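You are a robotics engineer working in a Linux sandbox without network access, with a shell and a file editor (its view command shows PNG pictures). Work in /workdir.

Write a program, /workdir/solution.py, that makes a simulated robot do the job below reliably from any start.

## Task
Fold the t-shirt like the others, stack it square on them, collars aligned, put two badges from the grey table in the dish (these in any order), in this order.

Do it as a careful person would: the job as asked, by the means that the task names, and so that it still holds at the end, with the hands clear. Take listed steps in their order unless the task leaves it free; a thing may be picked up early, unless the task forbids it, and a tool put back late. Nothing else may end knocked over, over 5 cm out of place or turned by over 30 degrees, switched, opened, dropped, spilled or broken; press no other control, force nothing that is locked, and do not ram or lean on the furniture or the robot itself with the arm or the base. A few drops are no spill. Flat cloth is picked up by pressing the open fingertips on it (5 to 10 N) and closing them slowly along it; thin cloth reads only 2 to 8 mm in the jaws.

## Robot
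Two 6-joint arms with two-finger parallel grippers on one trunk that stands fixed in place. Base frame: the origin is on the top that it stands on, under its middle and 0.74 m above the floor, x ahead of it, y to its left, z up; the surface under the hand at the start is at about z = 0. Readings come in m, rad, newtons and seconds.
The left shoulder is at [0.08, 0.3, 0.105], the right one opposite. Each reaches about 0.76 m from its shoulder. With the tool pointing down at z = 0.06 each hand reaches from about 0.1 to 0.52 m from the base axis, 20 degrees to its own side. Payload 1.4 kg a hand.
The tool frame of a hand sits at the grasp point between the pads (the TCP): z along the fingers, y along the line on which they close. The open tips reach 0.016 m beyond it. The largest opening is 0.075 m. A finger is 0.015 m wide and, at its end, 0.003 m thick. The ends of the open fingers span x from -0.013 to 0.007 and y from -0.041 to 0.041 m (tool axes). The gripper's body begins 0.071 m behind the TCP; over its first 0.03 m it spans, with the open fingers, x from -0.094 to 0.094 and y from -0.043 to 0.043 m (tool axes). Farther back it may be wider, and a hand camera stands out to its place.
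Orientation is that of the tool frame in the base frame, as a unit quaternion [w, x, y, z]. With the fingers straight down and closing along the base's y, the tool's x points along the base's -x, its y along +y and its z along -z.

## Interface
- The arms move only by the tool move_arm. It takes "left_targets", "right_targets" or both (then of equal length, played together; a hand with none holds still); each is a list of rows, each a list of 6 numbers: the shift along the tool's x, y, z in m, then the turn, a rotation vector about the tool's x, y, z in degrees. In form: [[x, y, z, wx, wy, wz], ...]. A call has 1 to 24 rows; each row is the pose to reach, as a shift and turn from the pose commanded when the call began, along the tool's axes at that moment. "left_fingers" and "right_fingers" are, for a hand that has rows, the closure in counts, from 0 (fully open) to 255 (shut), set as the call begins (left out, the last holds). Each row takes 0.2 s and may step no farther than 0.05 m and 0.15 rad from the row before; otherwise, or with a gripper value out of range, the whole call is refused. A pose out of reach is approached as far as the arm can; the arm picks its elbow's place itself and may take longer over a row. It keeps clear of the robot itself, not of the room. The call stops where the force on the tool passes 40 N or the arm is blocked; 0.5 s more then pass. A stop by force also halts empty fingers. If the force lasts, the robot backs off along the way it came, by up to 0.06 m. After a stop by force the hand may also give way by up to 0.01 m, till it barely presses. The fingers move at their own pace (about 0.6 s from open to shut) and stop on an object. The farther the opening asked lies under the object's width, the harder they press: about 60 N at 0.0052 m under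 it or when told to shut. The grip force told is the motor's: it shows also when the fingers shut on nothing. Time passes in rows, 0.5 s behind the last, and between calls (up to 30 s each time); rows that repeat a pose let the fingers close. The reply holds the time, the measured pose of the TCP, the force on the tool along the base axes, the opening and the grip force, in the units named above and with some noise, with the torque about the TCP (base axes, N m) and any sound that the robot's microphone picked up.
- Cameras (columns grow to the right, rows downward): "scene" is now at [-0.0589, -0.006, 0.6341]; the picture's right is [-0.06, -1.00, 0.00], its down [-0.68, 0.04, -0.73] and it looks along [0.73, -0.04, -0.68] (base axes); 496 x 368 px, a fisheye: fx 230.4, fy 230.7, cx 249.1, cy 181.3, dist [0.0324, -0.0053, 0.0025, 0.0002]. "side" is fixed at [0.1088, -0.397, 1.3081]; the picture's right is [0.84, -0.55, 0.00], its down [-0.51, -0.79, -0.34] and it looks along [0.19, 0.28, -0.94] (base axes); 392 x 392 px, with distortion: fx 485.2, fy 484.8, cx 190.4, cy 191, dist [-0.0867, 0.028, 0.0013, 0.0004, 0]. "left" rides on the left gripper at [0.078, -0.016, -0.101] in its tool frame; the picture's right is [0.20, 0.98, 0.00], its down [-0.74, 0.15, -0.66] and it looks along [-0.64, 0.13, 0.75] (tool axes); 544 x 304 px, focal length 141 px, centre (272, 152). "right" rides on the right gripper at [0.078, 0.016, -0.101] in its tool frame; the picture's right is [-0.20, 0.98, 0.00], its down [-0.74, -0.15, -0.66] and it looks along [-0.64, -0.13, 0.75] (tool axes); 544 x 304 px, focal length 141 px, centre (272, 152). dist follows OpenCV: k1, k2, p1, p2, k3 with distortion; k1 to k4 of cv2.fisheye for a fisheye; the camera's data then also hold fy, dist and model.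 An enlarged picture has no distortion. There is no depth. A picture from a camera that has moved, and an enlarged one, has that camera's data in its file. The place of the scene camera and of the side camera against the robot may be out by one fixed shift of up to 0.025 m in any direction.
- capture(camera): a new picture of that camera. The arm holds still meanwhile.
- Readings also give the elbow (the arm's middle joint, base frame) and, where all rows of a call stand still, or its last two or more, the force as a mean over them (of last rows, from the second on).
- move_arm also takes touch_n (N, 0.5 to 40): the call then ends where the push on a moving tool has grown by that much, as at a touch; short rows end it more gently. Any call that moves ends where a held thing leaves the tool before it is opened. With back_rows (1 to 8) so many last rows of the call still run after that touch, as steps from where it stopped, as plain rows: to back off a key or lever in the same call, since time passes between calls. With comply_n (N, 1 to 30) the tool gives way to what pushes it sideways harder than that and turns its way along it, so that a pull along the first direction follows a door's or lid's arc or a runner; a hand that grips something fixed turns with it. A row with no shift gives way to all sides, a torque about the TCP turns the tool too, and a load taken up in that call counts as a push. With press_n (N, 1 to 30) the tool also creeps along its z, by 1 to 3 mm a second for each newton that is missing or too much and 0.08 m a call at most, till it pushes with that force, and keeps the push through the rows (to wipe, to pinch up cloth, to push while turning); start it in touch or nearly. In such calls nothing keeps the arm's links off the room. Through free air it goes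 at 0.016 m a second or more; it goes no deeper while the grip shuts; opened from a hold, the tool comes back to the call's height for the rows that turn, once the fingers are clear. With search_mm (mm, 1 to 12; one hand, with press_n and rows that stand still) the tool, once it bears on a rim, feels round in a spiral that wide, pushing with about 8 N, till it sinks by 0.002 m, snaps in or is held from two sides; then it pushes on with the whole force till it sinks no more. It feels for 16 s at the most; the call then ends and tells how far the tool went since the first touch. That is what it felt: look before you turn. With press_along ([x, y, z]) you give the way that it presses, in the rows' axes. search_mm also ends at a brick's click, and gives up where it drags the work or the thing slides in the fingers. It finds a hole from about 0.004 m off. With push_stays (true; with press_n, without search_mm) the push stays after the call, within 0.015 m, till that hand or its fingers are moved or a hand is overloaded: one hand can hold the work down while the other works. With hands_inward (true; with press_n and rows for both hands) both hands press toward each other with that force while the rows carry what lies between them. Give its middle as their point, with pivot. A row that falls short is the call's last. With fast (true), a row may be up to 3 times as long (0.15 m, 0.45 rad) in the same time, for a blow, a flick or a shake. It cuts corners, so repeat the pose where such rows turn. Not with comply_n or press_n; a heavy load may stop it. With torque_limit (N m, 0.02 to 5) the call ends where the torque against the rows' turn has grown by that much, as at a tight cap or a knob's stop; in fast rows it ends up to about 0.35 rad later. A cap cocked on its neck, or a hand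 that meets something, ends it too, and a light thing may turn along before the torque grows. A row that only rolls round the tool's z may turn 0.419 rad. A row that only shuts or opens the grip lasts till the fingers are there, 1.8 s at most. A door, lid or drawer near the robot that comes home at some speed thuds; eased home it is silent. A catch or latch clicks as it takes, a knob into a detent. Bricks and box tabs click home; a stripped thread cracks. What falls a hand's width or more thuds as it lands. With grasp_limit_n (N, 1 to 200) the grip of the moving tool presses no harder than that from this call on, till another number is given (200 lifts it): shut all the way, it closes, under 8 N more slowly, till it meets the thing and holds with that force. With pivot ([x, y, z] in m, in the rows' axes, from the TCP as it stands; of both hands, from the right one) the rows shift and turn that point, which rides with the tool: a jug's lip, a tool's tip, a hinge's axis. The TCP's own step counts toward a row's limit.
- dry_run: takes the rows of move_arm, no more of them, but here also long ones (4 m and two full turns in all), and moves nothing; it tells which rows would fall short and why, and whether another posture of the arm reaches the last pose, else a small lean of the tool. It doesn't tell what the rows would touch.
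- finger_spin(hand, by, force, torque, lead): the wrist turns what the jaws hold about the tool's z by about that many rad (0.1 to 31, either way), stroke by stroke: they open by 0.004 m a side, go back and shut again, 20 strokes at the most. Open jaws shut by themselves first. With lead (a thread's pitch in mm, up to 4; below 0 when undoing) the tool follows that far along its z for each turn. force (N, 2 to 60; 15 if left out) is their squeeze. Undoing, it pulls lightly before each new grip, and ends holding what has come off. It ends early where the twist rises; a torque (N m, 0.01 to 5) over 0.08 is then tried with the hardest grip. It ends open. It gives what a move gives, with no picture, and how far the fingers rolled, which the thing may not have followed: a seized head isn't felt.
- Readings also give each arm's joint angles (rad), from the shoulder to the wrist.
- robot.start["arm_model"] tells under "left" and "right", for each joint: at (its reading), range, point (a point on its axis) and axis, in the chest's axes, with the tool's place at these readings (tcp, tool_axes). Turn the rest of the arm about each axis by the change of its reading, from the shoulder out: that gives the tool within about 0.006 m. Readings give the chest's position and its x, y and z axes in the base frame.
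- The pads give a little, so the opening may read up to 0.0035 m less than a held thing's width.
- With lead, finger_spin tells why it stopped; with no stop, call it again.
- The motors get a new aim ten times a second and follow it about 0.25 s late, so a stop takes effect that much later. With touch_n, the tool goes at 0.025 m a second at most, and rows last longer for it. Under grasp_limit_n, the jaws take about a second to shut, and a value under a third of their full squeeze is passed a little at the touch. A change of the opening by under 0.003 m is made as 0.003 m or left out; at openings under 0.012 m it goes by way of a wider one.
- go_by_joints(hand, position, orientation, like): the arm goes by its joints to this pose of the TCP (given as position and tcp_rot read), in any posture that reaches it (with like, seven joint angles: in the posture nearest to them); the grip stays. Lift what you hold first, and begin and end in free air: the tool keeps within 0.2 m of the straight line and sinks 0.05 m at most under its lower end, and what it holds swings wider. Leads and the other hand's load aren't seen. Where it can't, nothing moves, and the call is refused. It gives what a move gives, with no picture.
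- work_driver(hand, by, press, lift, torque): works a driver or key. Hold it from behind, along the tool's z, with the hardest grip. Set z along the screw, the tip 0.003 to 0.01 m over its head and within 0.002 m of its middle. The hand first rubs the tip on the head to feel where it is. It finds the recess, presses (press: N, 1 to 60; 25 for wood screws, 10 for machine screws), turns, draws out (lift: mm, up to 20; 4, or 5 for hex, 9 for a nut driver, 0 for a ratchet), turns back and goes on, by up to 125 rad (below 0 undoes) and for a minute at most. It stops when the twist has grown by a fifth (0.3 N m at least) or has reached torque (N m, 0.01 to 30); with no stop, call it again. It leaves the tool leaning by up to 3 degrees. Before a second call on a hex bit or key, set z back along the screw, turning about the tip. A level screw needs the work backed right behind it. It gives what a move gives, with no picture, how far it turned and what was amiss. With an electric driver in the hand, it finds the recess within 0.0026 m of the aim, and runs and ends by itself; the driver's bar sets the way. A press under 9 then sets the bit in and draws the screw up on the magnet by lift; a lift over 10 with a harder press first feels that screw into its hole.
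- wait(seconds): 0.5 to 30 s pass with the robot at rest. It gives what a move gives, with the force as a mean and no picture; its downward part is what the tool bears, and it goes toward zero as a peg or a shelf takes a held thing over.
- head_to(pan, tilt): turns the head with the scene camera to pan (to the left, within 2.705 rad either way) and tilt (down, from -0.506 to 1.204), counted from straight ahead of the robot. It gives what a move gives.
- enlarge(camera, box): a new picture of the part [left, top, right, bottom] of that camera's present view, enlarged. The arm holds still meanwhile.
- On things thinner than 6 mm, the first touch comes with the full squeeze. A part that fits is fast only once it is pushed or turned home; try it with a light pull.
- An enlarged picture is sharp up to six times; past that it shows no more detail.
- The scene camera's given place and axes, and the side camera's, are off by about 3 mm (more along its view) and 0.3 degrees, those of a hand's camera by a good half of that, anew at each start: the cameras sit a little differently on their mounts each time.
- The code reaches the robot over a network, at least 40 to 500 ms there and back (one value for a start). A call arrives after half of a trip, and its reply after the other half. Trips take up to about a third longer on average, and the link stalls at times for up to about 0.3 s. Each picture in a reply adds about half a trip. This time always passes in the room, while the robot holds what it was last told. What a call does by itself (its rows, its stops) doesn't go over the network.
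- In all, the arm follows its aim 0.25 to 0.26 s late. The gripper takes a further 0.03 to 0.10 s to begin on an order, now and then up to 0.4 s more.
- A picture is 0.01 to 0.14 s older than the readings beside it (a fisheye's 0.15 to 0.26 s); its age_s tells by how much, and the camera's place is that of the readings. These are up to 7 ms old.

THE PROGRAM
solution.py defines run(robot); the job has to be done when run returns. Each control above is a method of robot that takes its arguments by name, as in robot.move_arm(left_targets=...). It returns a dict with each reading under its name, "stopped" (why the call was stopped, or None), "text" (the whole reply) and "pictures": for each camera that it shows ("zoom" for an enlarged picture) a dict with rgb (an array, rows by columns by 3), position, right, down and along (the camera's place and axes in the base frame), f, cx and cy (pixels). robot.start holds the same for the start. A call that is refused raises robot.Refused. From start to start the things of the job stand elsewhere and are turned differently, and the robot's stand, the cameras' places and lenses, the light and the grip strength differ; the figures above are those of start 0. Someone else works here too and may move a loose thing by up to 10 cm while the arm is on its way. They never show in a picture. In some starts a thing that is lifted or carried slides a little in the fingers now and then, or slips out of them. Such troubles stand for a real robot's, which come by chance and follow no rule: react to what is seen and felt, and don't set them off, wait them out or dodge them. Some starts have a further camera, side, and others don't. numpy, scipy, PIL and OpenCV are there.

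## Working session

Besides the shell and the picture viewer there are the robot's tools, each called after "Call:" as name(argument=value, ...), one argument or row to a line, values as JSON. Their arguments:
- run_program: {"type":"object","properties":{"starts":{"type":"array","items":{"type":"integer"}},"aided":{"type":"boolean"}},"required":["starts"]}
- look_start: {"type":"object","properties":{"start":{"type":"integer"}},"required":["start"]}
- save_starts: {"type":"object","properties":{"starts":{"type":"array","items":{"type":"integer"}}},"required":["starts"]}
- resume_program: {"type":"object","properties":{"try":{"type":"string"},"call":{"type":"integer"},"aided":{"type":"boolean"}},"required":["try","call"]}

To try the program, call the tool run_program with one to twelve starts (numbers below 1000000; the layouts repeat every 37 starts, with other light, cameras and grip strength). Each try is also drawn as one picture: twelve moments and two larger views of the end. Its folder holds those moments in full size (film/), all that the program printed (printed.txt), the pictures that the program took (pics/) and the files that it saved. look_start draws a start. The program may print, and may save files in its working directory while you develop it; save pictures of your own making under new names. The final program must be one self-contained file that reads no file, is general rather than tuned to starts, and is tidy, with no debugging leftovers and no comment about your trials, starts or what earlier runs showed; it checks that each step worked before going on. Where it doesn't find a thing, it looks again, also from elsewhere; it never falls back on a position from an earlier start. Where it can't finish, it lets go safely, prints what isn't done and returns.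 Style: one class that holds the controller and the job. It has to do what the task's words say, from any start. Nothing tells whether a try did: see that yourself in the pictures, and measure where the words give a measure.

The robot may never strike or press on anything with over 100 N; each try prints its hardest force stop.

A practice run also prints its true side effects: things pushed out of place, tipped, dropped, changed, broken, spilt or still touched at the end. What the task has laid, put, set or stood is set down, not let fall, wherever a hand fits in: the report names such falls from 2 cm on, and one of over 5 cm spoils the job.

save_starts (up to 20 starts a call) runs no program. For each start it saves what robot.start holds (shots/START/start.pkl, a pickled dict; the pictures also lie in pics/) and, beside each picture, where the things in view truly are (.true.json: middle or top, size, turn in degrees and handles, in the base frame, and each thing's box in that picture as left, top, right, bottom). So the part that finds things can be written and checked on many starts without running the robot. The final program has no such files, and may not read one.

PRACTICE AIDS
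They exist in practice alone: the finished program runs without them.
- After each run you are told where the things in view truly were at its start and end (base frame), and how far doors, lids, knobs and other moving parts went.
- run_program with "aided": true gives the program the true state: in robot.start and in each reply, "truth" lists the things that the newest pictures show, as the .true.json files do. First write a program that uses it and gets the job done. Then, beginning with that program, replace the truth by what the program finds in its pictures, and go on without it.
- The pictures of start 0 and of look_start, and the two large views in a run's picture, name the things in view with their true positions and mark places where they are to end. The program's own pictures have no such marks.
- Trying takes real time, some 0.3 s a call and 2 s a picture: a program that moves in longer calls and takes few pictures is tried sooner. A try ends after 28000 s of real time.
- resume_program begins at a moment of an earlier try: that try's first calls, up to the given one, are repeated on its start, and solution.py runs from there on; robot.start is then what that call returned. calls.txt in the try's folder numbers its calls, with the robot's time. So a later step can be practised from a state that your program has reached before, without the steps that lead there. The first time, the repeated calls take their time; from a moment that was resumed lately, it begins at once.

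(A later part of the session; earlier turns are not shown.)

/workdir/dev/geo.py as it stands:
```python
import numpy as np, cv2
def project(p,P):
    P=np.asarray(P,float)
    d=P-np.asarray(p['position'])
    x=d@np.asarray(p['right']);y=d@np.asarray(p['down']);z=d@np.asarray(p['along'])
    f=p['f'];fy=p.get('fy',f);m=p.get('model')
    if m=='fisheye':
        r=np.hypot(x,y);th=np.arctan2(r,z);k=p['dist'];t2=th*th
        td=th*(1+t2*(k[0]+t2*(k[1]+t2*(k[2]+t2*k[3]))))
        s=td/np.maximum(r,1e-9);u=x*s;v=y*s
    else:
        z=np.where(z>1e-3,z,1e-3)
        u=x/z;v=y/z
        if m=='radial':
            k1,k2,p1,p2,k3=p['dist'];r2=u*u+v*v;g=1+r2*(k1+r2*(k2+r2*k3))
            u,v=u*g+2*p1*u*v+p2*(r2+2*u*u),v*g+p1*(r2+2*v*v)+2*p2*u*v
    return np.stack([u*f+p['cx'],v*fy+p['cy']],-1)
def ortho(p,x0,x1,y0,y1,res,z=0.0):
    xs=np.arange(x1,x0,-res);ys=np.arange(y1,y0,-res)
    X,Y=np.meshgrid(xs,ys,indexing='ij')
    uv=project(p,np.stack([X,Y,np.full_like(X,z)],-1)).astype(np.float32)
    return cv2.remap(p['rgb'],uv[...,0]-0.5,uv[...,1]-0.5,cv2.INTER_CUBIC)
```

View /workdir/runs/004_start12/pics/003_zoom.png

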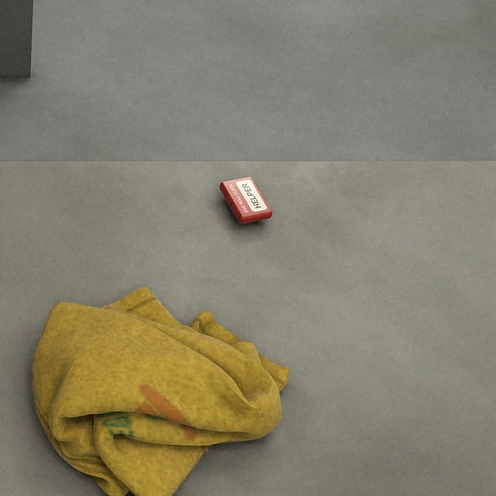

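View /workdir/runs/004_start12/pics/011_zoom.png

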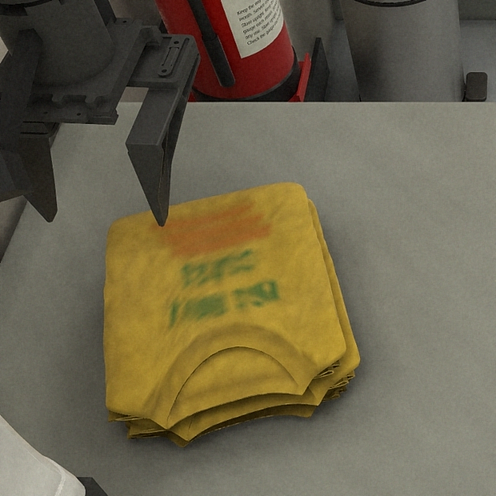

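View /workdir/runs/004_start12/film.png

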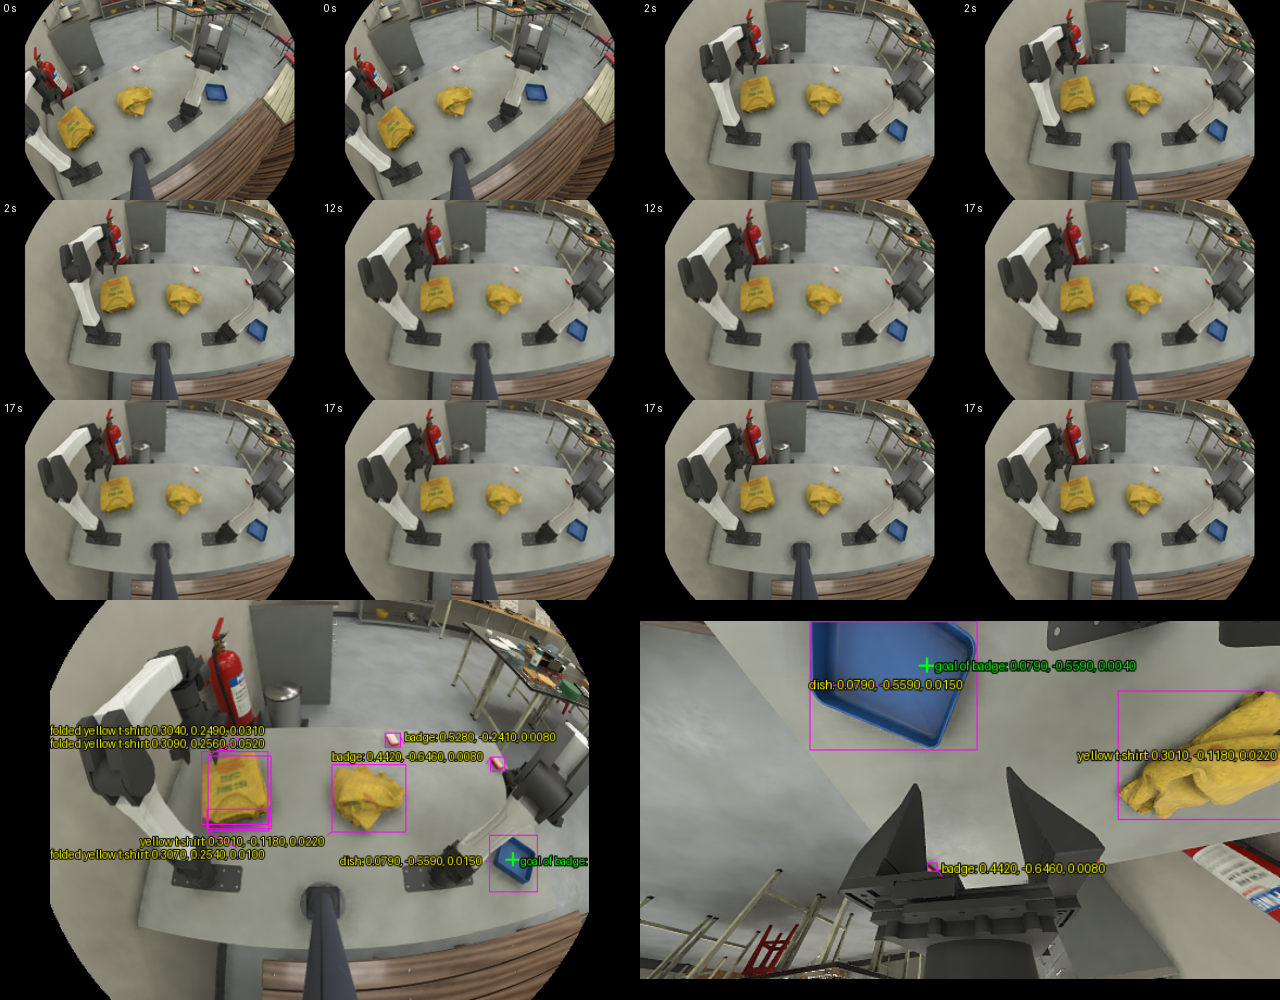

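```bash
cd /workdir; cat > dev/core.py <<'E'
import time, pickle
import numpy as np, cv2
from scipy.spatial.transform import Rotation as Rot
DOWN=np.diag([-1.0,1.0,-1.0])
HANDS=('left','right')
class Core:
    def __init__(self,robot):
        self.robot=robot
        self.state=dict(robot.start)
        self.model=robot.start.get('arm_model') or pickle.load(open('/workdir/shots/0/start.pkl','rb'))['arm_model']
        if 'left_position' not in self.state: self.take(robot.wait(seconds=0.5))
        self.chest=np.array(self.state['chest position'])
        self.t0=time.time()
    def take(self,r):
        self.state.update({k:v for k,v in r.items() if k!='pictures'})
        return r
    def log(self,*a):
        print('[%6.1f|%5.0f]'%(self.state['time_s'],time.time()-self.t0),*a,flush=True)
    def pos(self,h): return np.array(self.state[h+'_position'])
    def rot(self,h):
        w,x,y,z=self.state[h+'_tcp_rot']; return Rot.from_quat([x,y,z,w]).as_matrix()
    def joints(self,h): return np.array(self.state[h+'_joint angles'])
    def gap(self,h): return self.state[h+'_finger_gap']
    def info(self,h):
        s=self.state
        return '%s p%s f%s gap%.4f g%s q%s'%(h,s[h+'_position'],s[h+'_force'],s[h+'_finger_gap'],s[h+'_gripper_force'],s[h+'_joint angles'])
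    def fk(self,h,q):
        m=self.model[h]
        R=np.eye(3);t=self.chest.copy();pts=[];axs=[]
        for i in (0,1,3,4,5,6):
            a=np.array(m['axis'][i]);a=a/np.linalg.norm(a);p=np.array(m['point'][i])
            pts.append(R@p+t);axs.append(R@a)
            Ri=cv2.Rodrigues(a*(q[i]-m['at'][i]))[0]
            t=t+R@(p-Ri@p);R=R@Ri
        return R@np.array(m['tcp'])+t,R@np.array(m['tool_axes']).T,np.array(pts),np.array(axs)
    def ik(self,h,p,R,q=None,margin=0.04):
        rg=np.array(self.model[h]['range']);idx=[0,1,3,4,5,6]
        lo=rg[idx,0]+margin;hi=rg[idx,1]-margin
        if q is None:
            az=np.arctan2(p[1]-(0.3 if h=='left' else -0.3),p[0]-0.06)
            q=np.array([az*(-1 if h=='left' else 1),0.4,0,1.3,1.0,1.57,0.0])
        q=np.array(q,float)
        for _ in range(40):
            P,Q,pts,axs=self.fk(h,q)
            e=np.r_[p-P,0.3*Rot.from_matrix(R@Q.T).as_rotvec()]
            if np.linalg.norm(e)<4e-4: return q
            J=np.vstack([np.cross(axs,P-pts).T,0.3*axs.T])
            d=np.linalg.solve(J.T@J+1e-4*np.eye(6),J.T@e)
            d*=min(1,0.5/np.abs(d).max())
            q[idx]=np.clip(q[idx]+d,lo,hi)
        return None
    def orient(self,h,p,yaw,tilt=0.0):
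        az=np.arctan2(p[1]-(0.3 if h=='left' else -0.3),p[0]-0.06)
        ax=np.array([np.sin(az),-np.cos(az),0])
        return Rot.from_rotvec(ax*tilt).as_matrix()@Rot.from_rotvec([0,0,yaw]).as_matrix()@DOWN
    def azim(self,h,p): return np.arctan2(p[1]-(0.3 if h=='left' else -0.3),p[0]-0.06)
    def best(self,h,p,yaw=None,t0=0.0):
        p=np.array(p,float)
        if yaw is None: yaw=self.azim(h,p)
        for t in np.arange(t0,2.2,0.08):
            R=self.orient(h,p,yaw,t)
            if self.ik(h,p,R) is not None: return R
        raise RuntimeError('unreachable %s %s'%(h,p))
    def move(self,paths,speed=0.2,fingers=None,hold=0,turn=0.13,**kw):
        """paths: hand -> list of (p,R), equal length"""
        step=speed*0.2
        cur={h:(self.pos(h),self.rot(h)) for h in paths}
        rows={h:[] for h in paths}
        base=dict(cur)
        for k in range(len(next(iter(paths.values())))):
            n=1
            for h in paths:
                p,R=paths[h][k]
                n=max(n,int(np.ceil(np.linalg.norm(np.array(p)-cur[h][0])/step)),int(np.ceil(Rot.from_matrix(cur[h][1].T@R).magnitude()/turn)))
            for h in paths:
                p,R=paths[h][k];p=np.array(p,float)
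                rv=Rot.from_matrix(cur[h][1].T@R).as_rotvec()
                for i in range(1,n+1):
                    rows[h].append((cur[h][0]+(p-cur[h][0])*i/n,cur[h][1]@Rot.from_rotvec(rv*i/n).as_matrix()))
                cur[h]=(p,R)
        for h in paths: rows[h]+=[rows[h][-1]]*hold
        return self.play(rows,fingers,**kw)
    def play(self,rows,fingers=None,**kw):
        base={h:(self.pos(h),self.rot(h)) for h in rows}
        N=len(next(iter(rows.values())))
        for s in range(0,N,24):
            a=dict(kw)
            for h in rows:
                p0,R0=base[h]
                a[h+'_targets']=[[float(v) for v in np.r_[R0.T@(p-p0),np.degrees(Rot.from_matrix(R0.T@R).as_rotvec())]] for p,R in rows[h][s:s+24]]
                base[h]=rows[h][s:s+24][-1]
                if fingers and h in fingers: a[h+'_fingers']=int(fingers[h])
            r=self.take(self.robot.move_arm(**a))
            if r['stopped']:
                self.log('stopped:',r['stopped']);break
        return r
    def still(self,hands,n,fingers=None,**kw):
        a=dict(kw)
        for h in hands:
            a[h+'_targets']=[[0.0]*6]*n
            if fingers is not None: a[h+'_fingers']=int(fingers)
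        return self.take(self.robot.move_arm(**a))
    def go(self,h,p,R=None,yaw=None,**kw):
        if R is None: R=self.best(h,p,yaw)
        return self.move({h:[(p,R)]},**kw)
    def cap(self,cam): return self.take(self.robot.capture(camera=cam))['pictures'][cam]
    def zoom(self,cam,box): return self.take(self.robot.enlarge(camera=cam,box=[int(b) for b in box]))['pictures']['zoom']
    def shirt(self):
        for t in self.state.get('truth',[]):
            if t['name']=='yellow t-shirt': return t
    def extra(self,r):
        return [l for l in r['text'].split('\n') if not l.startswith(('left_','right_','chest','head','time_s','left joints','right joints'))]
E
cat > dev/e1.py <<'E'
def run(robot):
    c=Core(robot)
    c.take(robot.head_to(pan=0.0,tilt=0.9))
    c.cap('scene')
    t=c.shirt();print(t)
    p=np.array(t['own_corners'][3]);cen=np.array(t['centre'])
    d=(cen-p)[:2];d/=np.linalg.norm(d)
    g=np.r_[p[:2]+d*0.025,0.10]
    h='right'
    yaw=np.arctan2(d[1],d[0])
    print('yaw',yaw)
    yaw=0.9
    c.go(h,g,yaw=yaw,fingers={h:80});c.log(c.info(h))
    R=c.best(h,g,yaw)
    c.go(h,np.r_[g[:2],0.045],R);c.log(c.info(h))
    c.zoom('scene',[220,100,380,260])
    r=c.go(h,np.r_[g[:2],0.0],R,speed=0.025,touch_n=4);c.log(c.info(h),c.extra(r))
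    r=c.still([h],5,press_n=7);c.log(c.info(h),c.extra(r))
    r=c.still([h],8,fingers=255,press_n=7);c.log(c.info(h),c.extra(r))
    c.cap('right')
    c.zoom('scene',[220,100,380,260])
    r=c.go(h,np.r_[g[:2],0.12],R,speed=0.1);c.log(c.info(h),c.extra(r))
    c.zoom('scene',[220,100,380,260]);print(c.shirt())
    r=c.go(h,[0.36,-0.1,0.35],speed=0.15);c.log(c.info(h),c.extra(r))
    c.cap('scene');print(c.shirt())
    r=c.go(h,[0.4,-0.05,0.62],speed=0.15);c.log(c.info(h),c.extra(r))
    c.take(robot.head_to(pan=0.0,tilt=0.55))
    c.cap('scene');print(c.shirt())
    c.zoom('scene',[110,20,410,320]);c.cap('side')
    c.take(robot.wait(seconds=3));c.log(c.info(h))
    c.zoom('scene',[110,20,410,320]);print(c.shirt())
E
cat dev/core.py dev/e1.py > solution.py
```

```text
(no output)
```

Call:
run_program(
  starts=[12],
  aided=true,
)

```text
start 12: the program ran to its end; ended at 32 s after 21 calls; force stops 0; side effects: class shirt is still touched; picture: runs/005_start12/film.png
truly, at the start (base frame, m): yellow t-shirt middle [0.301, -0.118, 0.022], its own corners (two of the hem, then the upper outer ends) [[0.356, -0.109, 0.003], [0.296, -0.122, 0.002], [0.286, -0.049, 0.001], [0.312, -0.24, 0.002]], the middle of its top edge [0.247, -0.139, 0.002], 22% lying open; badge middle [0.528, -0.241, 0.008], turned 14.0 degrees; badge dish top [0.079, -0.559, 0.004], turned 53.0 degrees; badge middle [0.442, -0.646, 0.008], turned 17.0 degrees; folded yellow t-shirt middle [0.309, 0.256, 0.052], turned 106.0 degrees; folded yellow t-shirt middle [0.304, 0.249, 0.031], turned 107.0 degrees; folded yellow t-shirt middle [0.307, 0.254, 0.01], turned 104.0 degrees; dish middle [0.079, -0.559, 0.015], turned 53.0 degrees
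truly, at the end (base frame, m): yellow t-shirt middle [0.443, -0.032, 0.458], its own corners (two of the hem, then the upper outer ends) [[0.489, -0.041, 0.498], [0.517, 0.003, 0.428], [0.4, 0.007, 0.28], [0.473, -0.092, 0.361]], the middle of its top edge [0.446, -0.041, 0.324], 10% lying open; badge middle [0.528, -0.241, 0.008], turned 14.0 degrees; badge dish top [0.079, -0.559, 0.004], turned 53.0 degrees; badge middle [0.442, -0.646, 0.008], turned 17.0 degrees; folded yellow t-shirt middle [0.309, 0.256, 0.052], turned 106.0 degrees; folded yellow t-shirt middle [0.304, 0.249, 0.031], turned 107.0 degrees; folded yellow t-shirt middle [0.307, 0.254, 0.01], turned 104.0 degrees
ng as the tool got
[   8.1|   19] right p[0.3064, -0.2172, 0.0245] f[-2.9, -0.5, 1.2] gap0.0509 g0.2 q[0.405, 0.187, 0.0, 2.032, 0.934, 1.571, -0.494] ["stopped in row 8 (right hand): the force on the tool changed by as much as was asked; the commanded pose now lies on the row's line, as far along as the tool got"]
[   9.8|   28] right p[0.3068, -0.2172, 0.0214] f[0.5, 1.1, 8.9] gap0.0509 g0.5 q[0.403, 0.195, 0.0, 2.037, 0.923, 1.571, -0.494] []
[  16.9|   74] right p[0.2995, -0.2173, 0.0214] f[-1.2, 1.5, 9.0] gap0.0034 g8.4 q[0.403, 0.195, 0.0, 2.039, 0.946, 1.555, -0.487] []
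[  19.3|   93] right p[0.3158, -0.2132, 0.1158] f[-0.2, -0.8, -2.2] gap0.0019 g59.1 q[0.414, 0.108, 0.0, 1.745, 1.257, 1.585, -0.492] []
{'name': 'yellow t-shirt', 'centre': [0.308, -0.132, 0.031], 'corners': [[0.191, -0.127, 0.011], [0.342, -0.249, 0.01], [0.41, -0.18, 0.024], [0.297, -0.031, 0.002]], 'top_z': 0.116, 'own_corners': [[0.36, -0.136, 0.002], [0.295, -0.127, 0.002], [0.288, -0.05, 0.001], [0.334, -0.248, 0.001]], 'lies_open': 0.21, 'neck': [0.249, -0.146, 0.002]}
[  22.2|  116] right p[0.3573, -0.1001, 0.3511] f[-0.7, 0.2, -3.3] gap0.0019 g58.7 q[0.592, 0.084, 0.0, 0.92, 1.339, 1.567, -0.009] []
{'name': 'yellow t-shirt', 'centre': [0.384, -0.089, 0.179], 'corners': [[0.296, -0.129, 0.059], [0.466, -0.144, 0.098], [0.451, -0.037, 0.163], [0.35, -0.031, 0.022]], 'top_z': 0.356, 'own_corners': [[0.435, -0.09, 0.211], [0.441, -0.03, 0.137], [0.359, -0.035, 0.008], [0.47, -0.136, 0.089]], 'lies_open': 0.12, 'neck': [0.347, -0.109, 0.047]}
[  25.6|  135] right p[0.4016, -0.0505, 0.6166] f[-2.0, -1.7, -5.6] gap0.0019 g59.1 q[0.632, 0.093, 0.0, 0.724, 0.421, 1.574, -0.003] []
{'name': 'yellow t-shirt', 'centre': [0.443, -0.032, 0.458], 'corners': [[0.398, -0.068, 0.304], [0.491, -0.102, 0.566], [0.518, 0.002, 0.439], [0.421, 0.06, 0.431]], 'top_z': 0.632, 'own_corners': [[0.489, -0.041, 0.498], [0.516, 0.004, 0.428], [0.4, 0.008, 0.28], [0.475, -0.091, 0.361]], 'lies_open': 0.1, 'neck': [0.446, -0.04, 0.324]}
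[  31.8|  161] right p[0.4017, -0.0504, 0.6166] f[-1.6, -1.4, -2.8] gap0.0019 g59.3 q[0.632, 0.093, 0.0, 0.724, 0.421, 1.574, -0.003]
{'name': 'yellow t-shirt', 'centre': [0.443, -0.032, 0.458], 'corners': [[0.402, -0.077, 0.308], [0.49, -0.103, 0.566], [0.518, 0.001, 0.439], [0.422, 0.061, 0.432]], 'top_z': 0.632, 'own_corners': [[0.489, -0.041, 0.498], [0.517, 0.003, 0.428], [0.401, 0.009, 0.28], [0.472, -0.091, 0.361]], 'lies_open': 0.1, 'neck': [0.446, -0.04, 0.324]}
```

```bash
cd /workdir; cat > dev/m.py <<'E'
#!/usr/bin/env python3
import sys,glob,cv2,numpy as np,os
# usage: m.py out cols height files...
out,cols,H=sys.argv[1],int(sys.argv[2]),int(sys.argv[3])
fs=sys.argv[4:]
ims=[]
for f in fs:
    im=cv2.imread(f);s=H/im.shape[0];im=cv2.resize(im,None,fx=s,fy=s,interpolation=cv2.INTER_AREA if s<1 else cv2.INTER_CUBIC)
    cv2.putText(im,os.path.basename(f)[:-4],(3,14),0,0.45,(255,255,255),1);ims.append(im)
rows=[np.hstack(ims[i:i+cols]) for i in range(0,len(ims),cols)]
W=max(r.shape[1] for r in rows)
cv2.imwrite('/workdir/v/'+out+'.jpg',np.vstack([np.pad(r,((0,0),(0,W-r.shape[1]),(0,0))) for r in rows]),[1,88])
E
chmod +x dev/m.py; cd runs/005_start12; head -8 printed.txt | cut -c1-300; ls pics/*.png; ../../dev/m.py a 3 400 $(ls pics/*.png | grep -v 000_)
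```

```text
{'name': 'yellow t-shirt', 'centre': [0.301, -0.118, 0.022], 'corners': [[0.19, -0.119, 0.011], [0.323, -0.245, 0.005], [0.412, -0.131, 0.015], [0.324, -0.025, 0.016]], 'top_z': 0.065, 'own_corners': [[0.356, -0.109, 0.003], [0.296, -0.122, 0.002], [0.286, -0.049, 0.001], [0.312, -0.24, 0.002]], 'li
yaw 1.6607171158301495
[   4.4|    4] right p[0.3109, -0.2131, 0.0971] f[-2.7, -1.7, -1.9] gap0.0509 g0.0 q[0.41, 0.127, 0.0, 1.801, 1.215, 1.567, -0.492]
[   5.5|    6] right p[0.308, -0.2154, 0.0473] f[-0.2, 0.9, 2.4] gap0.0509 g0.1 q[0.407, 0.148, 0.0, 1.977, 1.009, 1.567, -0.494]
[   8.1|   19] stopped: stopped in row 8 (right hand): the force on the tool changed by as much as was asked; the commanded pose now lies on the row's line, as far along as the tool got
[   8.1|   19] right p[0.3064, -0.2172, 0.0245] f[-2.9, -0.5, 1.2] gap0.0509 g0.2 q[0.405, 0.187, 0.0, 2.032, 0.934, 1.571, -0.494] ["stopped in row 8 (right hand): the force on the tool changed by as much as was asked; the commanded pose now lies on the row's line, as far along as the tool got"]
[   9.8|   28] right p[0.3068, -0.2172, 0.0214] f[0.5, 1.1, 8.9] gap0.0509 g0.5 q[0.403, 0.195, 0.0, 2.037, 0.923, 1.571, -0.494] []
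[  16.9|   74] right p[0.2995, -0.2173, 0.0214] f[-1.2, 1.5, 9.0] gap0.0034 g8.4 q[0.403, 0.195, 0.0, 2.039, 0.946, 1.555, -0.487] []
pics/000_left.png
pics/000_right.png
pics/000_scene.png
pics/000_side.png
pics/002_scene.png
pics/005_zoom.png
pics/011_right.png
pics/012_zoom.png
pics/014_zoom.png
pics/017_scene.png
pics/020_scene.png
pics/021_zoom.png
pics/022_side.png
pics/024_zoom.png
```

View /workdir/v/a.jpg

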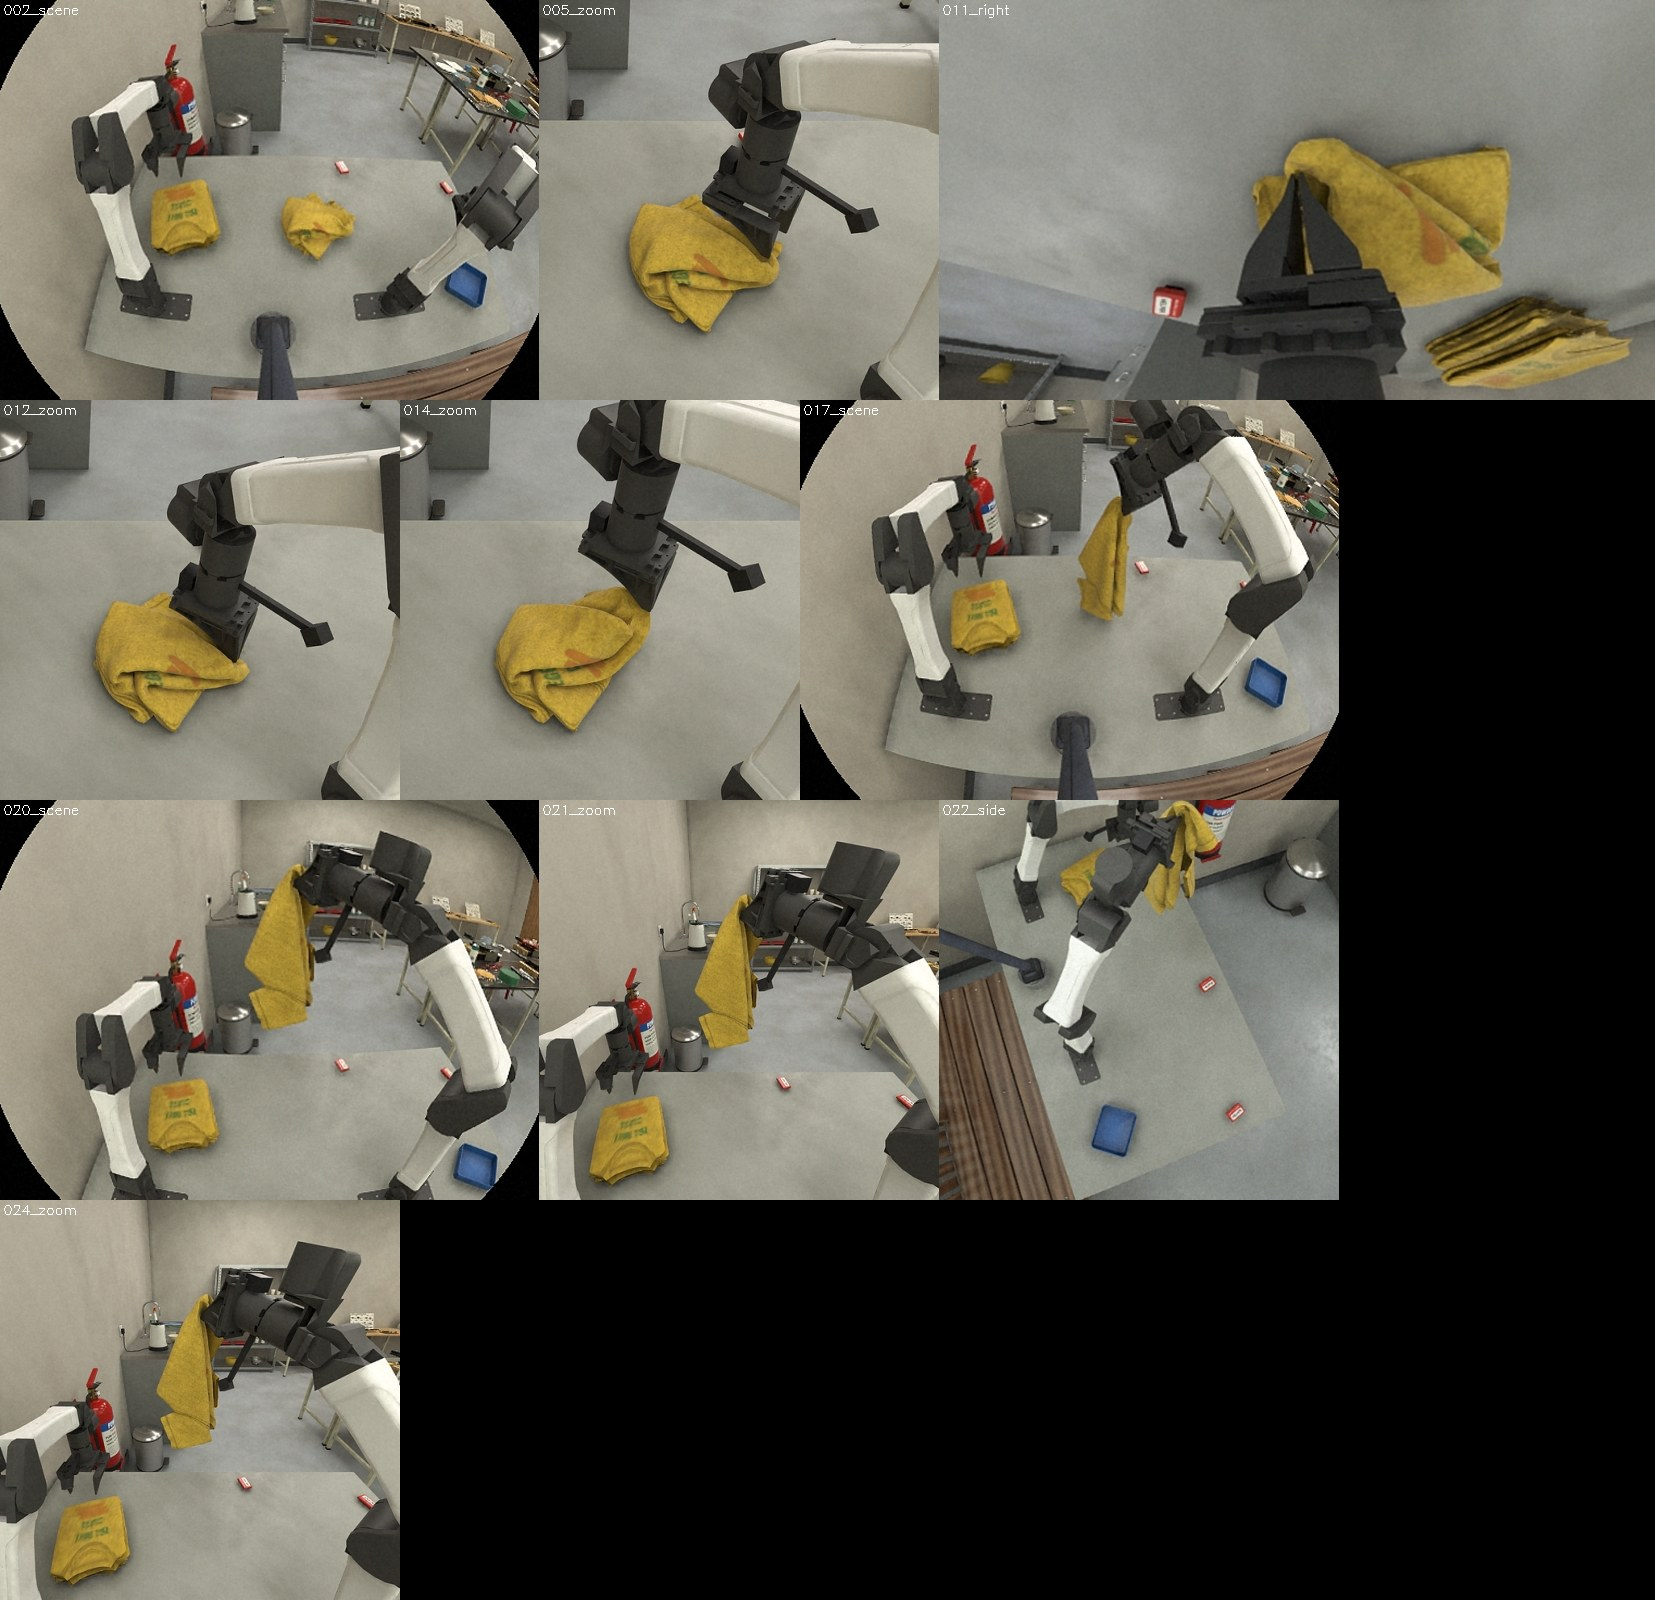

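```bash
cd /workdir; which gcc cc g++ clang; python3 -c "import numba" ; cat > dev/cal.py <<'E'
import pickle, json, glob, numpy as np, cv2, sys
sys.path.insert(0,'dev')
from geo import *
from scipy.optimize import least_squares
for cam in ('scene','side'):
  allv=[]
  for i in range(40):
    s=pickle.load(open(f'shots/{i}/start.pkl','rb'));p=s['pictures'][cam]
    th=json.load(open(f'shots/{i}/pics/000_{cam}.true.json'))['things']
    im=p['rgb'].astype(float);out=[]
    for t in th:
        if t['name'] not in('badge','dish'):continue
        uv=project(p,t['centre']);b=t['box']
        x0,y0,x1,y1=max(b[0]-12,0),max(b[1]-12,0),b[2]+12,b[3]+12
        r=im[y0:y1,x0:x1]
        m=(r[...,0]>1.35*r[...,1])&(r[...,0]>70) if t['name']=='badge' else (r[...,2]>1.35*r[...,0])&(r[...,2]>40)
        if m.sum()<15: continue
        ys,xs=np.nonzero(m)
        c=np.array([(xs.min()+xs.max())/2+x0+.5,(ys.min()+ys.max())/2+y0+.5])
        J=np.stack([(project(p,np.array(t['centre'])+d*1e-3)-uv)/1e-3 for d in np.eye(3)[:2]],1)
        out.append((t['name'][0],np.round(np.linalg.solve(J,c-uv)*1000).astype(int).tolist(),np.round((np.array([b[0]+b[2],b[1]+b[3]])/2-uv),1).tolist()))
    if i<14 or i>36: print(cam,i,round(p['f']),out)
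E
python3 dev/cal.py
cat > dev/heap.py <<'E'
import json,cv2,numpy as np,sys
sys.path.insert(0,'dev')
from geo import *
def load(f):
    p=json.load(open(f[:-4]+'.json'));p['rgb']=cv2.imread(f)[:,:,::-1].copy();return p
a=ortho(load('runs/004_start12/pics/003_zoom.png'),0.16,0.46,-0.28,0.02,0.0005,0.015)
b=ortho(load('runs/004_start12/pics/005_zoom.png'),0.16,0.46,-0.28,0.02,0.0005,0.015)
c=ortho(load('runs/004_start12/pics/011_zoom.png'),0.16,0.46,0.1,0.4,0.0005,0.06)
cv2.imwrite('v/a.jpg',np.hstack([a,b,c])[:,:,::-1])
E
python3 dev/heap.py
```

```text
scene 0 230 [('b', [15, -2], [0.0, -4.0]), ('b', [15, -10], [1.6, -3.3]), ('d', [11, -9], [1.9, -2.7])]
scene 1 230 [('b', [1, -17], [5.2, 0.2]), ('b', [9, -20], [5.3, -0.1]), ('d', [3, -13], [4.3, 0.6])]which: no gcc in (/usr/local/sbin:/usr/local/bin:/usr/sbin:/usr/bin:/sbin:/bin)
which: no cc in (/usr/local/sbin:/usr/local/bin:/usr/sbin:/usr/bin:/sbin:/bin)
which: no g++ in (/usr/local/sbin:/usr/local/bin:/usr/sbin:/usr/bin:/sbin:/bin)
which: no clang in (/usr/local/sbin:/usr/local/bin:/usr/sbin:/usr/bin:/sbin:/bin)
Traceback (most recent call last):
  File "<string>", line 1, in <module>
    import numba
ModuleNotFoundError: No module named 'numba'
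Traceback (most recent call last):
  File "/workdir/dev/cal.py", line 13, in <module>
    uv=project(p,t['centre']);b=t['box']
                                ~^^^^^^^
KeyError: 'box'
```

View /workdir/v/a.jpg

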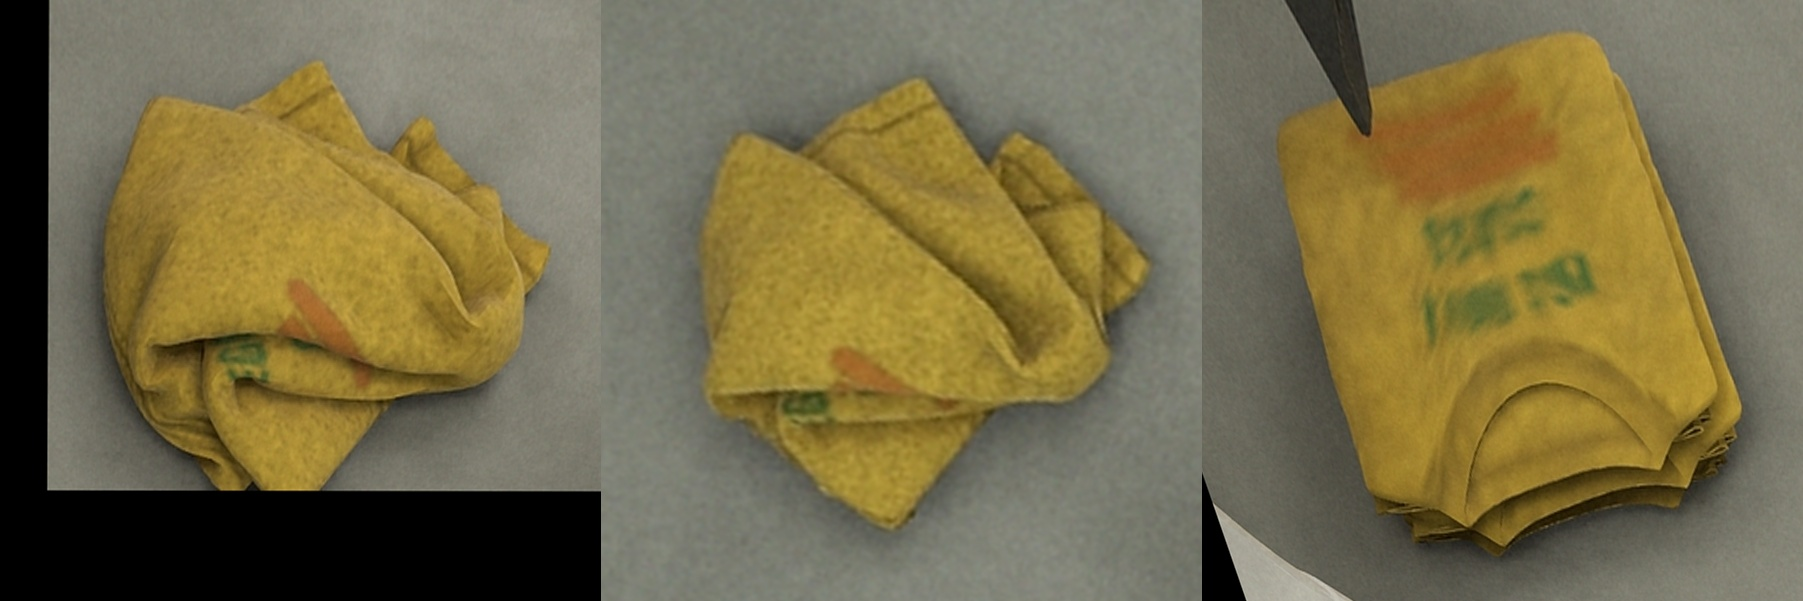

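```bash
cd /workdir; sed -i "s/if t\['name'\] not in('badge','dish'):continue/if t['name'] not in('badge','dish') or 'box' not in t:continue/" dev/cal.py; python3 dev/cal.py
```

```text
scene 0 230 [('b', [15, -2], [0.0, -4.0]), ('b', [15, -10], [1.6, -3.3]), ('d', [11, -9], [1.9, -2.7])]
scene 1 230 [('b', [1, -17], [5.2, 0.2]), ('b', [9, -20], [5.3, -0.1]), ('d', [3, -13], [4.3, 0.6])]
scene 2 230 [('b', [13, -17], [-1.2, -3.4]), ('d', [9, -8], [-1.1, -2.6])]
scene 3 230 [('b', [-1, -2], [0.6, -0.4]), ('b', [-3, 0], [1.0, 0.5]), ('d', [-3, -4], [1.8, 0.7])]
scene 4 230 [('b', [-5, 0], [0.8, 0.9]), ('b', [-4, 3], [-1.1, 0.8]), ('d', [-11, 6], [-1.0, 3.1])]
scene 5 230 [('b', [12, -17], [5.5, -0.9]), ('b', [9, -20], [5.0, -1.5]), ('d', [11, -10], [3.9, -1.4])]
scene 6 230 [('b', [14, 0], [-2.0, -2.6]), ('b', [17, 1], [-2.9, -3.2]), ('d', [-20, -7], [5.0, 3.7])]
scene 7 230 [('b', [-2, -15], [5.6, 1.8]), ('b', [4, -20], [5.5, -0.1]), ('d', [0, -10], [3.6, 0.4])]
scene 8 230 [('b', [8, -11], [1.7, -2.5]), ('b', [11, -4], [1.7, -2.4]), ('d', [4, -7], [2.0, -0.2])]
scene 9 230 [('b', [19, -17], [-1.2, -5.5]), ('b', [22, -12], [-0.3, -4.8]), ('d', [13, -11], [-0.7, -5.1])]
scene 10 230 [('b', [1, 7], [-2.3, -0.7]), ('b', [4, 3], [-1.3, -1.7]), ('d', [0, 10], [-2.8, -0.6])]
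scene 11 230 [('b', [7, -12], [2.0, -2.7]), ('b', [0, -10], [2.5, -1.6]), ('d', [19, 12], [-6.9, -2.0])]
scene 12 230 [('b', [6, -6], [-0.2, -4.6]), ('b', [14, -17], [0.4, -3.5]), ('d', [9, -20], [1.5, -3.9])]
scene 13 230 [('b', [11, -9], [4.5, -1.6]), ('b', [14, -9], [2.8, -1.6]), ('d', [5, -9], [3.5, -0.5])]
scene 37 230 [('b', [8, -1], [-0.2, -1.4]), ('b', [4, -7], [0.8, -1.7]), ('d', [2, -5], [1.8, -0.2])]
scene 38 230 [('b', [15, -1], [0.8, -5.2]), ('b', [20, -3], [0.9, -5.7]), ('d', [16, 3], [0.1, -4.7])]
scene 39 230 [('b', [23, -19], [0.4, -4.4]), ('d', [9, -14], [0.7, -3.8])]
side 0 485 [('b', [13, 2], [3.4, -3.0]), ('b', [14, -2], [4.8, -2.4]), ('d', [14, 25], [-1.2, -9.5])]
side 1 366 [('b', [-5, -10], [-1.1, -3.6]), ('b', [-3, -10], [-1.0, -3.8]), ('d', [-3, -8], [-1.3, -3.4])]
side 2 416 [('b', [12, -5], [0.8, -3.4]), ('b', [15, -4], [0.9, -4.5]), ('d', [8, -5], [1.1, -2.6])]
side 3 333 [('b', [-6, -2], [1.9, -0.5]), ('b', [-10, -1], [3.5, -0.6]), ('d', [-7, -3], [2.3, -0.7])]
side 4 422 [('b', [-1, 5], [-1.4, 0.6]), ('b', [-2, 7], [-2.0, 1.1]), ('d', [-5, 5], [-1.0, 2.8])]
side 5 485 [('b', [1, -20], [6.0, -3.9]), ('b', [4, -19], [5.7, -3.6]), ('d', [4, -17], [4.1, -3.3])]
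side 6 290 [('b', [6, 2], [-1.4, -0.1]), ('b', [5, 4], [-1.3, 0.8]), ('d', [2, 2], [-0.9, 0.3])]
side 7 375 [('b', [-7, -8], [-3.6, -1.3]), ('b', [-4, -10], [-4.3, 0.3]), ('d', [0, -7], [-3.3, 0.4])]
side 8 343 [('b', [-1, -5], [1.7, -0.0]), ('b', [-2, -1], [1.3, 0.7]), ('d', [-4, -5], [1.9, 1.1])]
side 9 288 [('b', [6, -3], [-1.6, 2.2]), ('b', [10, -5], [0.7, 3.2]), ('d', [2, -5], [-0.9, 1.5])]
side 10 380 [('b', [-12, 10], [-1.6, -5.9]), ('b', [-9, 6], [-1.6, -5.0]), ('d', [-8, 9], [-0.5, -5.1])]
side 11 355 [('b', [-5, -11], [1.5, -3.1]), ('b', [-8, -8], [2.9, -3.0]), ('d', [-7, -11], [2.4, -2.6])]
side 12 343 [('b', [10, -8], [3.6, 0.9]), ('b', [9, -12], [3.6, 2.4]), ('d', [3, -12], [2.2, 2.9])]
side 13 368 [('b', [4, -17], [4.7, -4.4]), ('b', [5, -14], [3.9, -3.9]), ('d', [2, -13], [4.4, -3.0])]
side 37 408 [('b', [-3, 2], [-0.1, 1.2]), ('b', [1, -3], [0.9, -0.3]), ('d', [-4, -2], [0.4, 1.7])]
side 38 377 [('b', [7, 5], [3.5, 1.3]), ('b', [10, 5], [3.6, 2.4]), ('d', [9, 10], [4.3, 0.9])]
side 39 339 [('b', [5, 2], [1.4, -1.4]), ('b', [8, 3], [2.5, -2.1]), ('d', [-12, 5], [-4.0, -0.3])]
```

```bash
cd /workdir; cat > dev/reach.py <<'E'
import sys,pickle;sys.path.insert(0,'dev')
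from core import *
class R: start=pickle.load(open('shots/0/start.pkl','rb'))
c=Core(R)
print('r:   ',*['%7.2f'%r for r in np.arange(0.1,0.8,0.05)])
for z in (0.018,0.06,0.1,0.15,0.2,0.3,0.4,0.5,0.6,0.7,0.75,0.8):
    row=[]
    for r in np.arange(0.1,0.8,0.05):
        p=np.array([0.06+r,0.3,z]);ok=[t for t in range(-40,160,10) if c.ik('left',p,c.orient('left',p,0,np.radians(t))) is not None]
        row.append('%3d:%3d'%(min(ok),max(ok)) if ok else '   -   ')
    print('%.2f '%z,*row)
E
python3 dev/reach.py
```

```text
r:       0.10    0.15    0.20    0.25    0.30    0.35    0.40    0.45    0.50    0.55    0.60    0.65    0.70    0.75
0.02  -40: 30 -40: 40 -40: 50 -30: 50 -20: 60 -10: 70 -10: 80   0: 80  10: 80  20: 90  40: 90  50:100  60:130  80:110
0.06  -40: 40 -40: 50 -30: 60 -20: 60 -20: 70 -10: 80   0: 80  10: 80  20: 90  30: 90  40:100  50:100  60:120  80:120
0.10  -20: 40 -20: 50 -20: 70 -10: 70 -10: 80   0: 90   0: 90  10: 90  20: 90  30:100  40:100  50:110  70:120  80:120
0.15   10: 50   0: 60   0: 70   0: 80   0: 90  10:100  10:100  20:100  30:100  40:100  50:110  60:110  70:120  90:120
0.20   30: 60  20: 70  10: 80  10:100  10:100  20:100  20:100  30:100  30:110  40:110  50:110  60:120  80:130  90:120
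0.30   50: 80  50: 90  40:100  40:120  40:120  40:120  40:120  40:120  50:120  60:120  70:120  80:130  90:140 110:120
0.40   70:110  60:120  60:150  60:140  60:140  60:130  60:130  60:130  70:130  80:130  90:140  90:150 110:140    -   
0.50   90:150  80:150  80:150  80:150  80:150  80:150  80:140  90:140  90:150 100:150 110:150 120:150    -       -   
0.60  110:150 100:150 100:150 100:150 100:150 100:150 100:150 110:150 110:150 120:150    -       -       -       -   
0.70  130:150 130:150 120:150 120:150 120:150 130:150 130:150 140:150    -       -       -       -       -       -   
0.75  140:150 140:150 140:150 140:150 140:150 140:150 150:150    -       -       -       -       -       -       -   
0.80  150:150 150:150 150:150 150:150    -       -       -       -       -       -       -       -       -       -   
```

Call:
save_starts(
  starts=[73,110,147,184,221,258,295],
)

```text
shots/73: start.pkl, pics/000_scene.true.json, pics/000_right.true.json, pics/000_left.true.json, pics/000_side.true.json
shots/110: start.pkl, pics/000_scene.true.json, pics/000_right.true.json, pics/000_left.true.json, pics/000_side.true.json
shots/147: start.pkl, pics/000_scene.true.json, pics/000_right.true.json, pics/000_left.true.json, pics/000_side.true.json
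shots/184: start.pkl, pics/000_scene.true.json, pics/000_right.true.json, pics/000_left.true.json, pics/000_side.true.json
shots/221: start.pkl, pics/000_scene.true.json, pics/000_right.true.json, pics/000_left.true.json, pics/000_side.true.json
shots/258: start.pkl, pics/000_scene.true.json, pics/000_right.true.json, pics/000_left.true.json, pics/000_side.true.json
shots/295: start.pkl, pics/000_scene.true.json, pics/000_right.true.json, pics/000_left.true.json, pics/000_side.true.json
```

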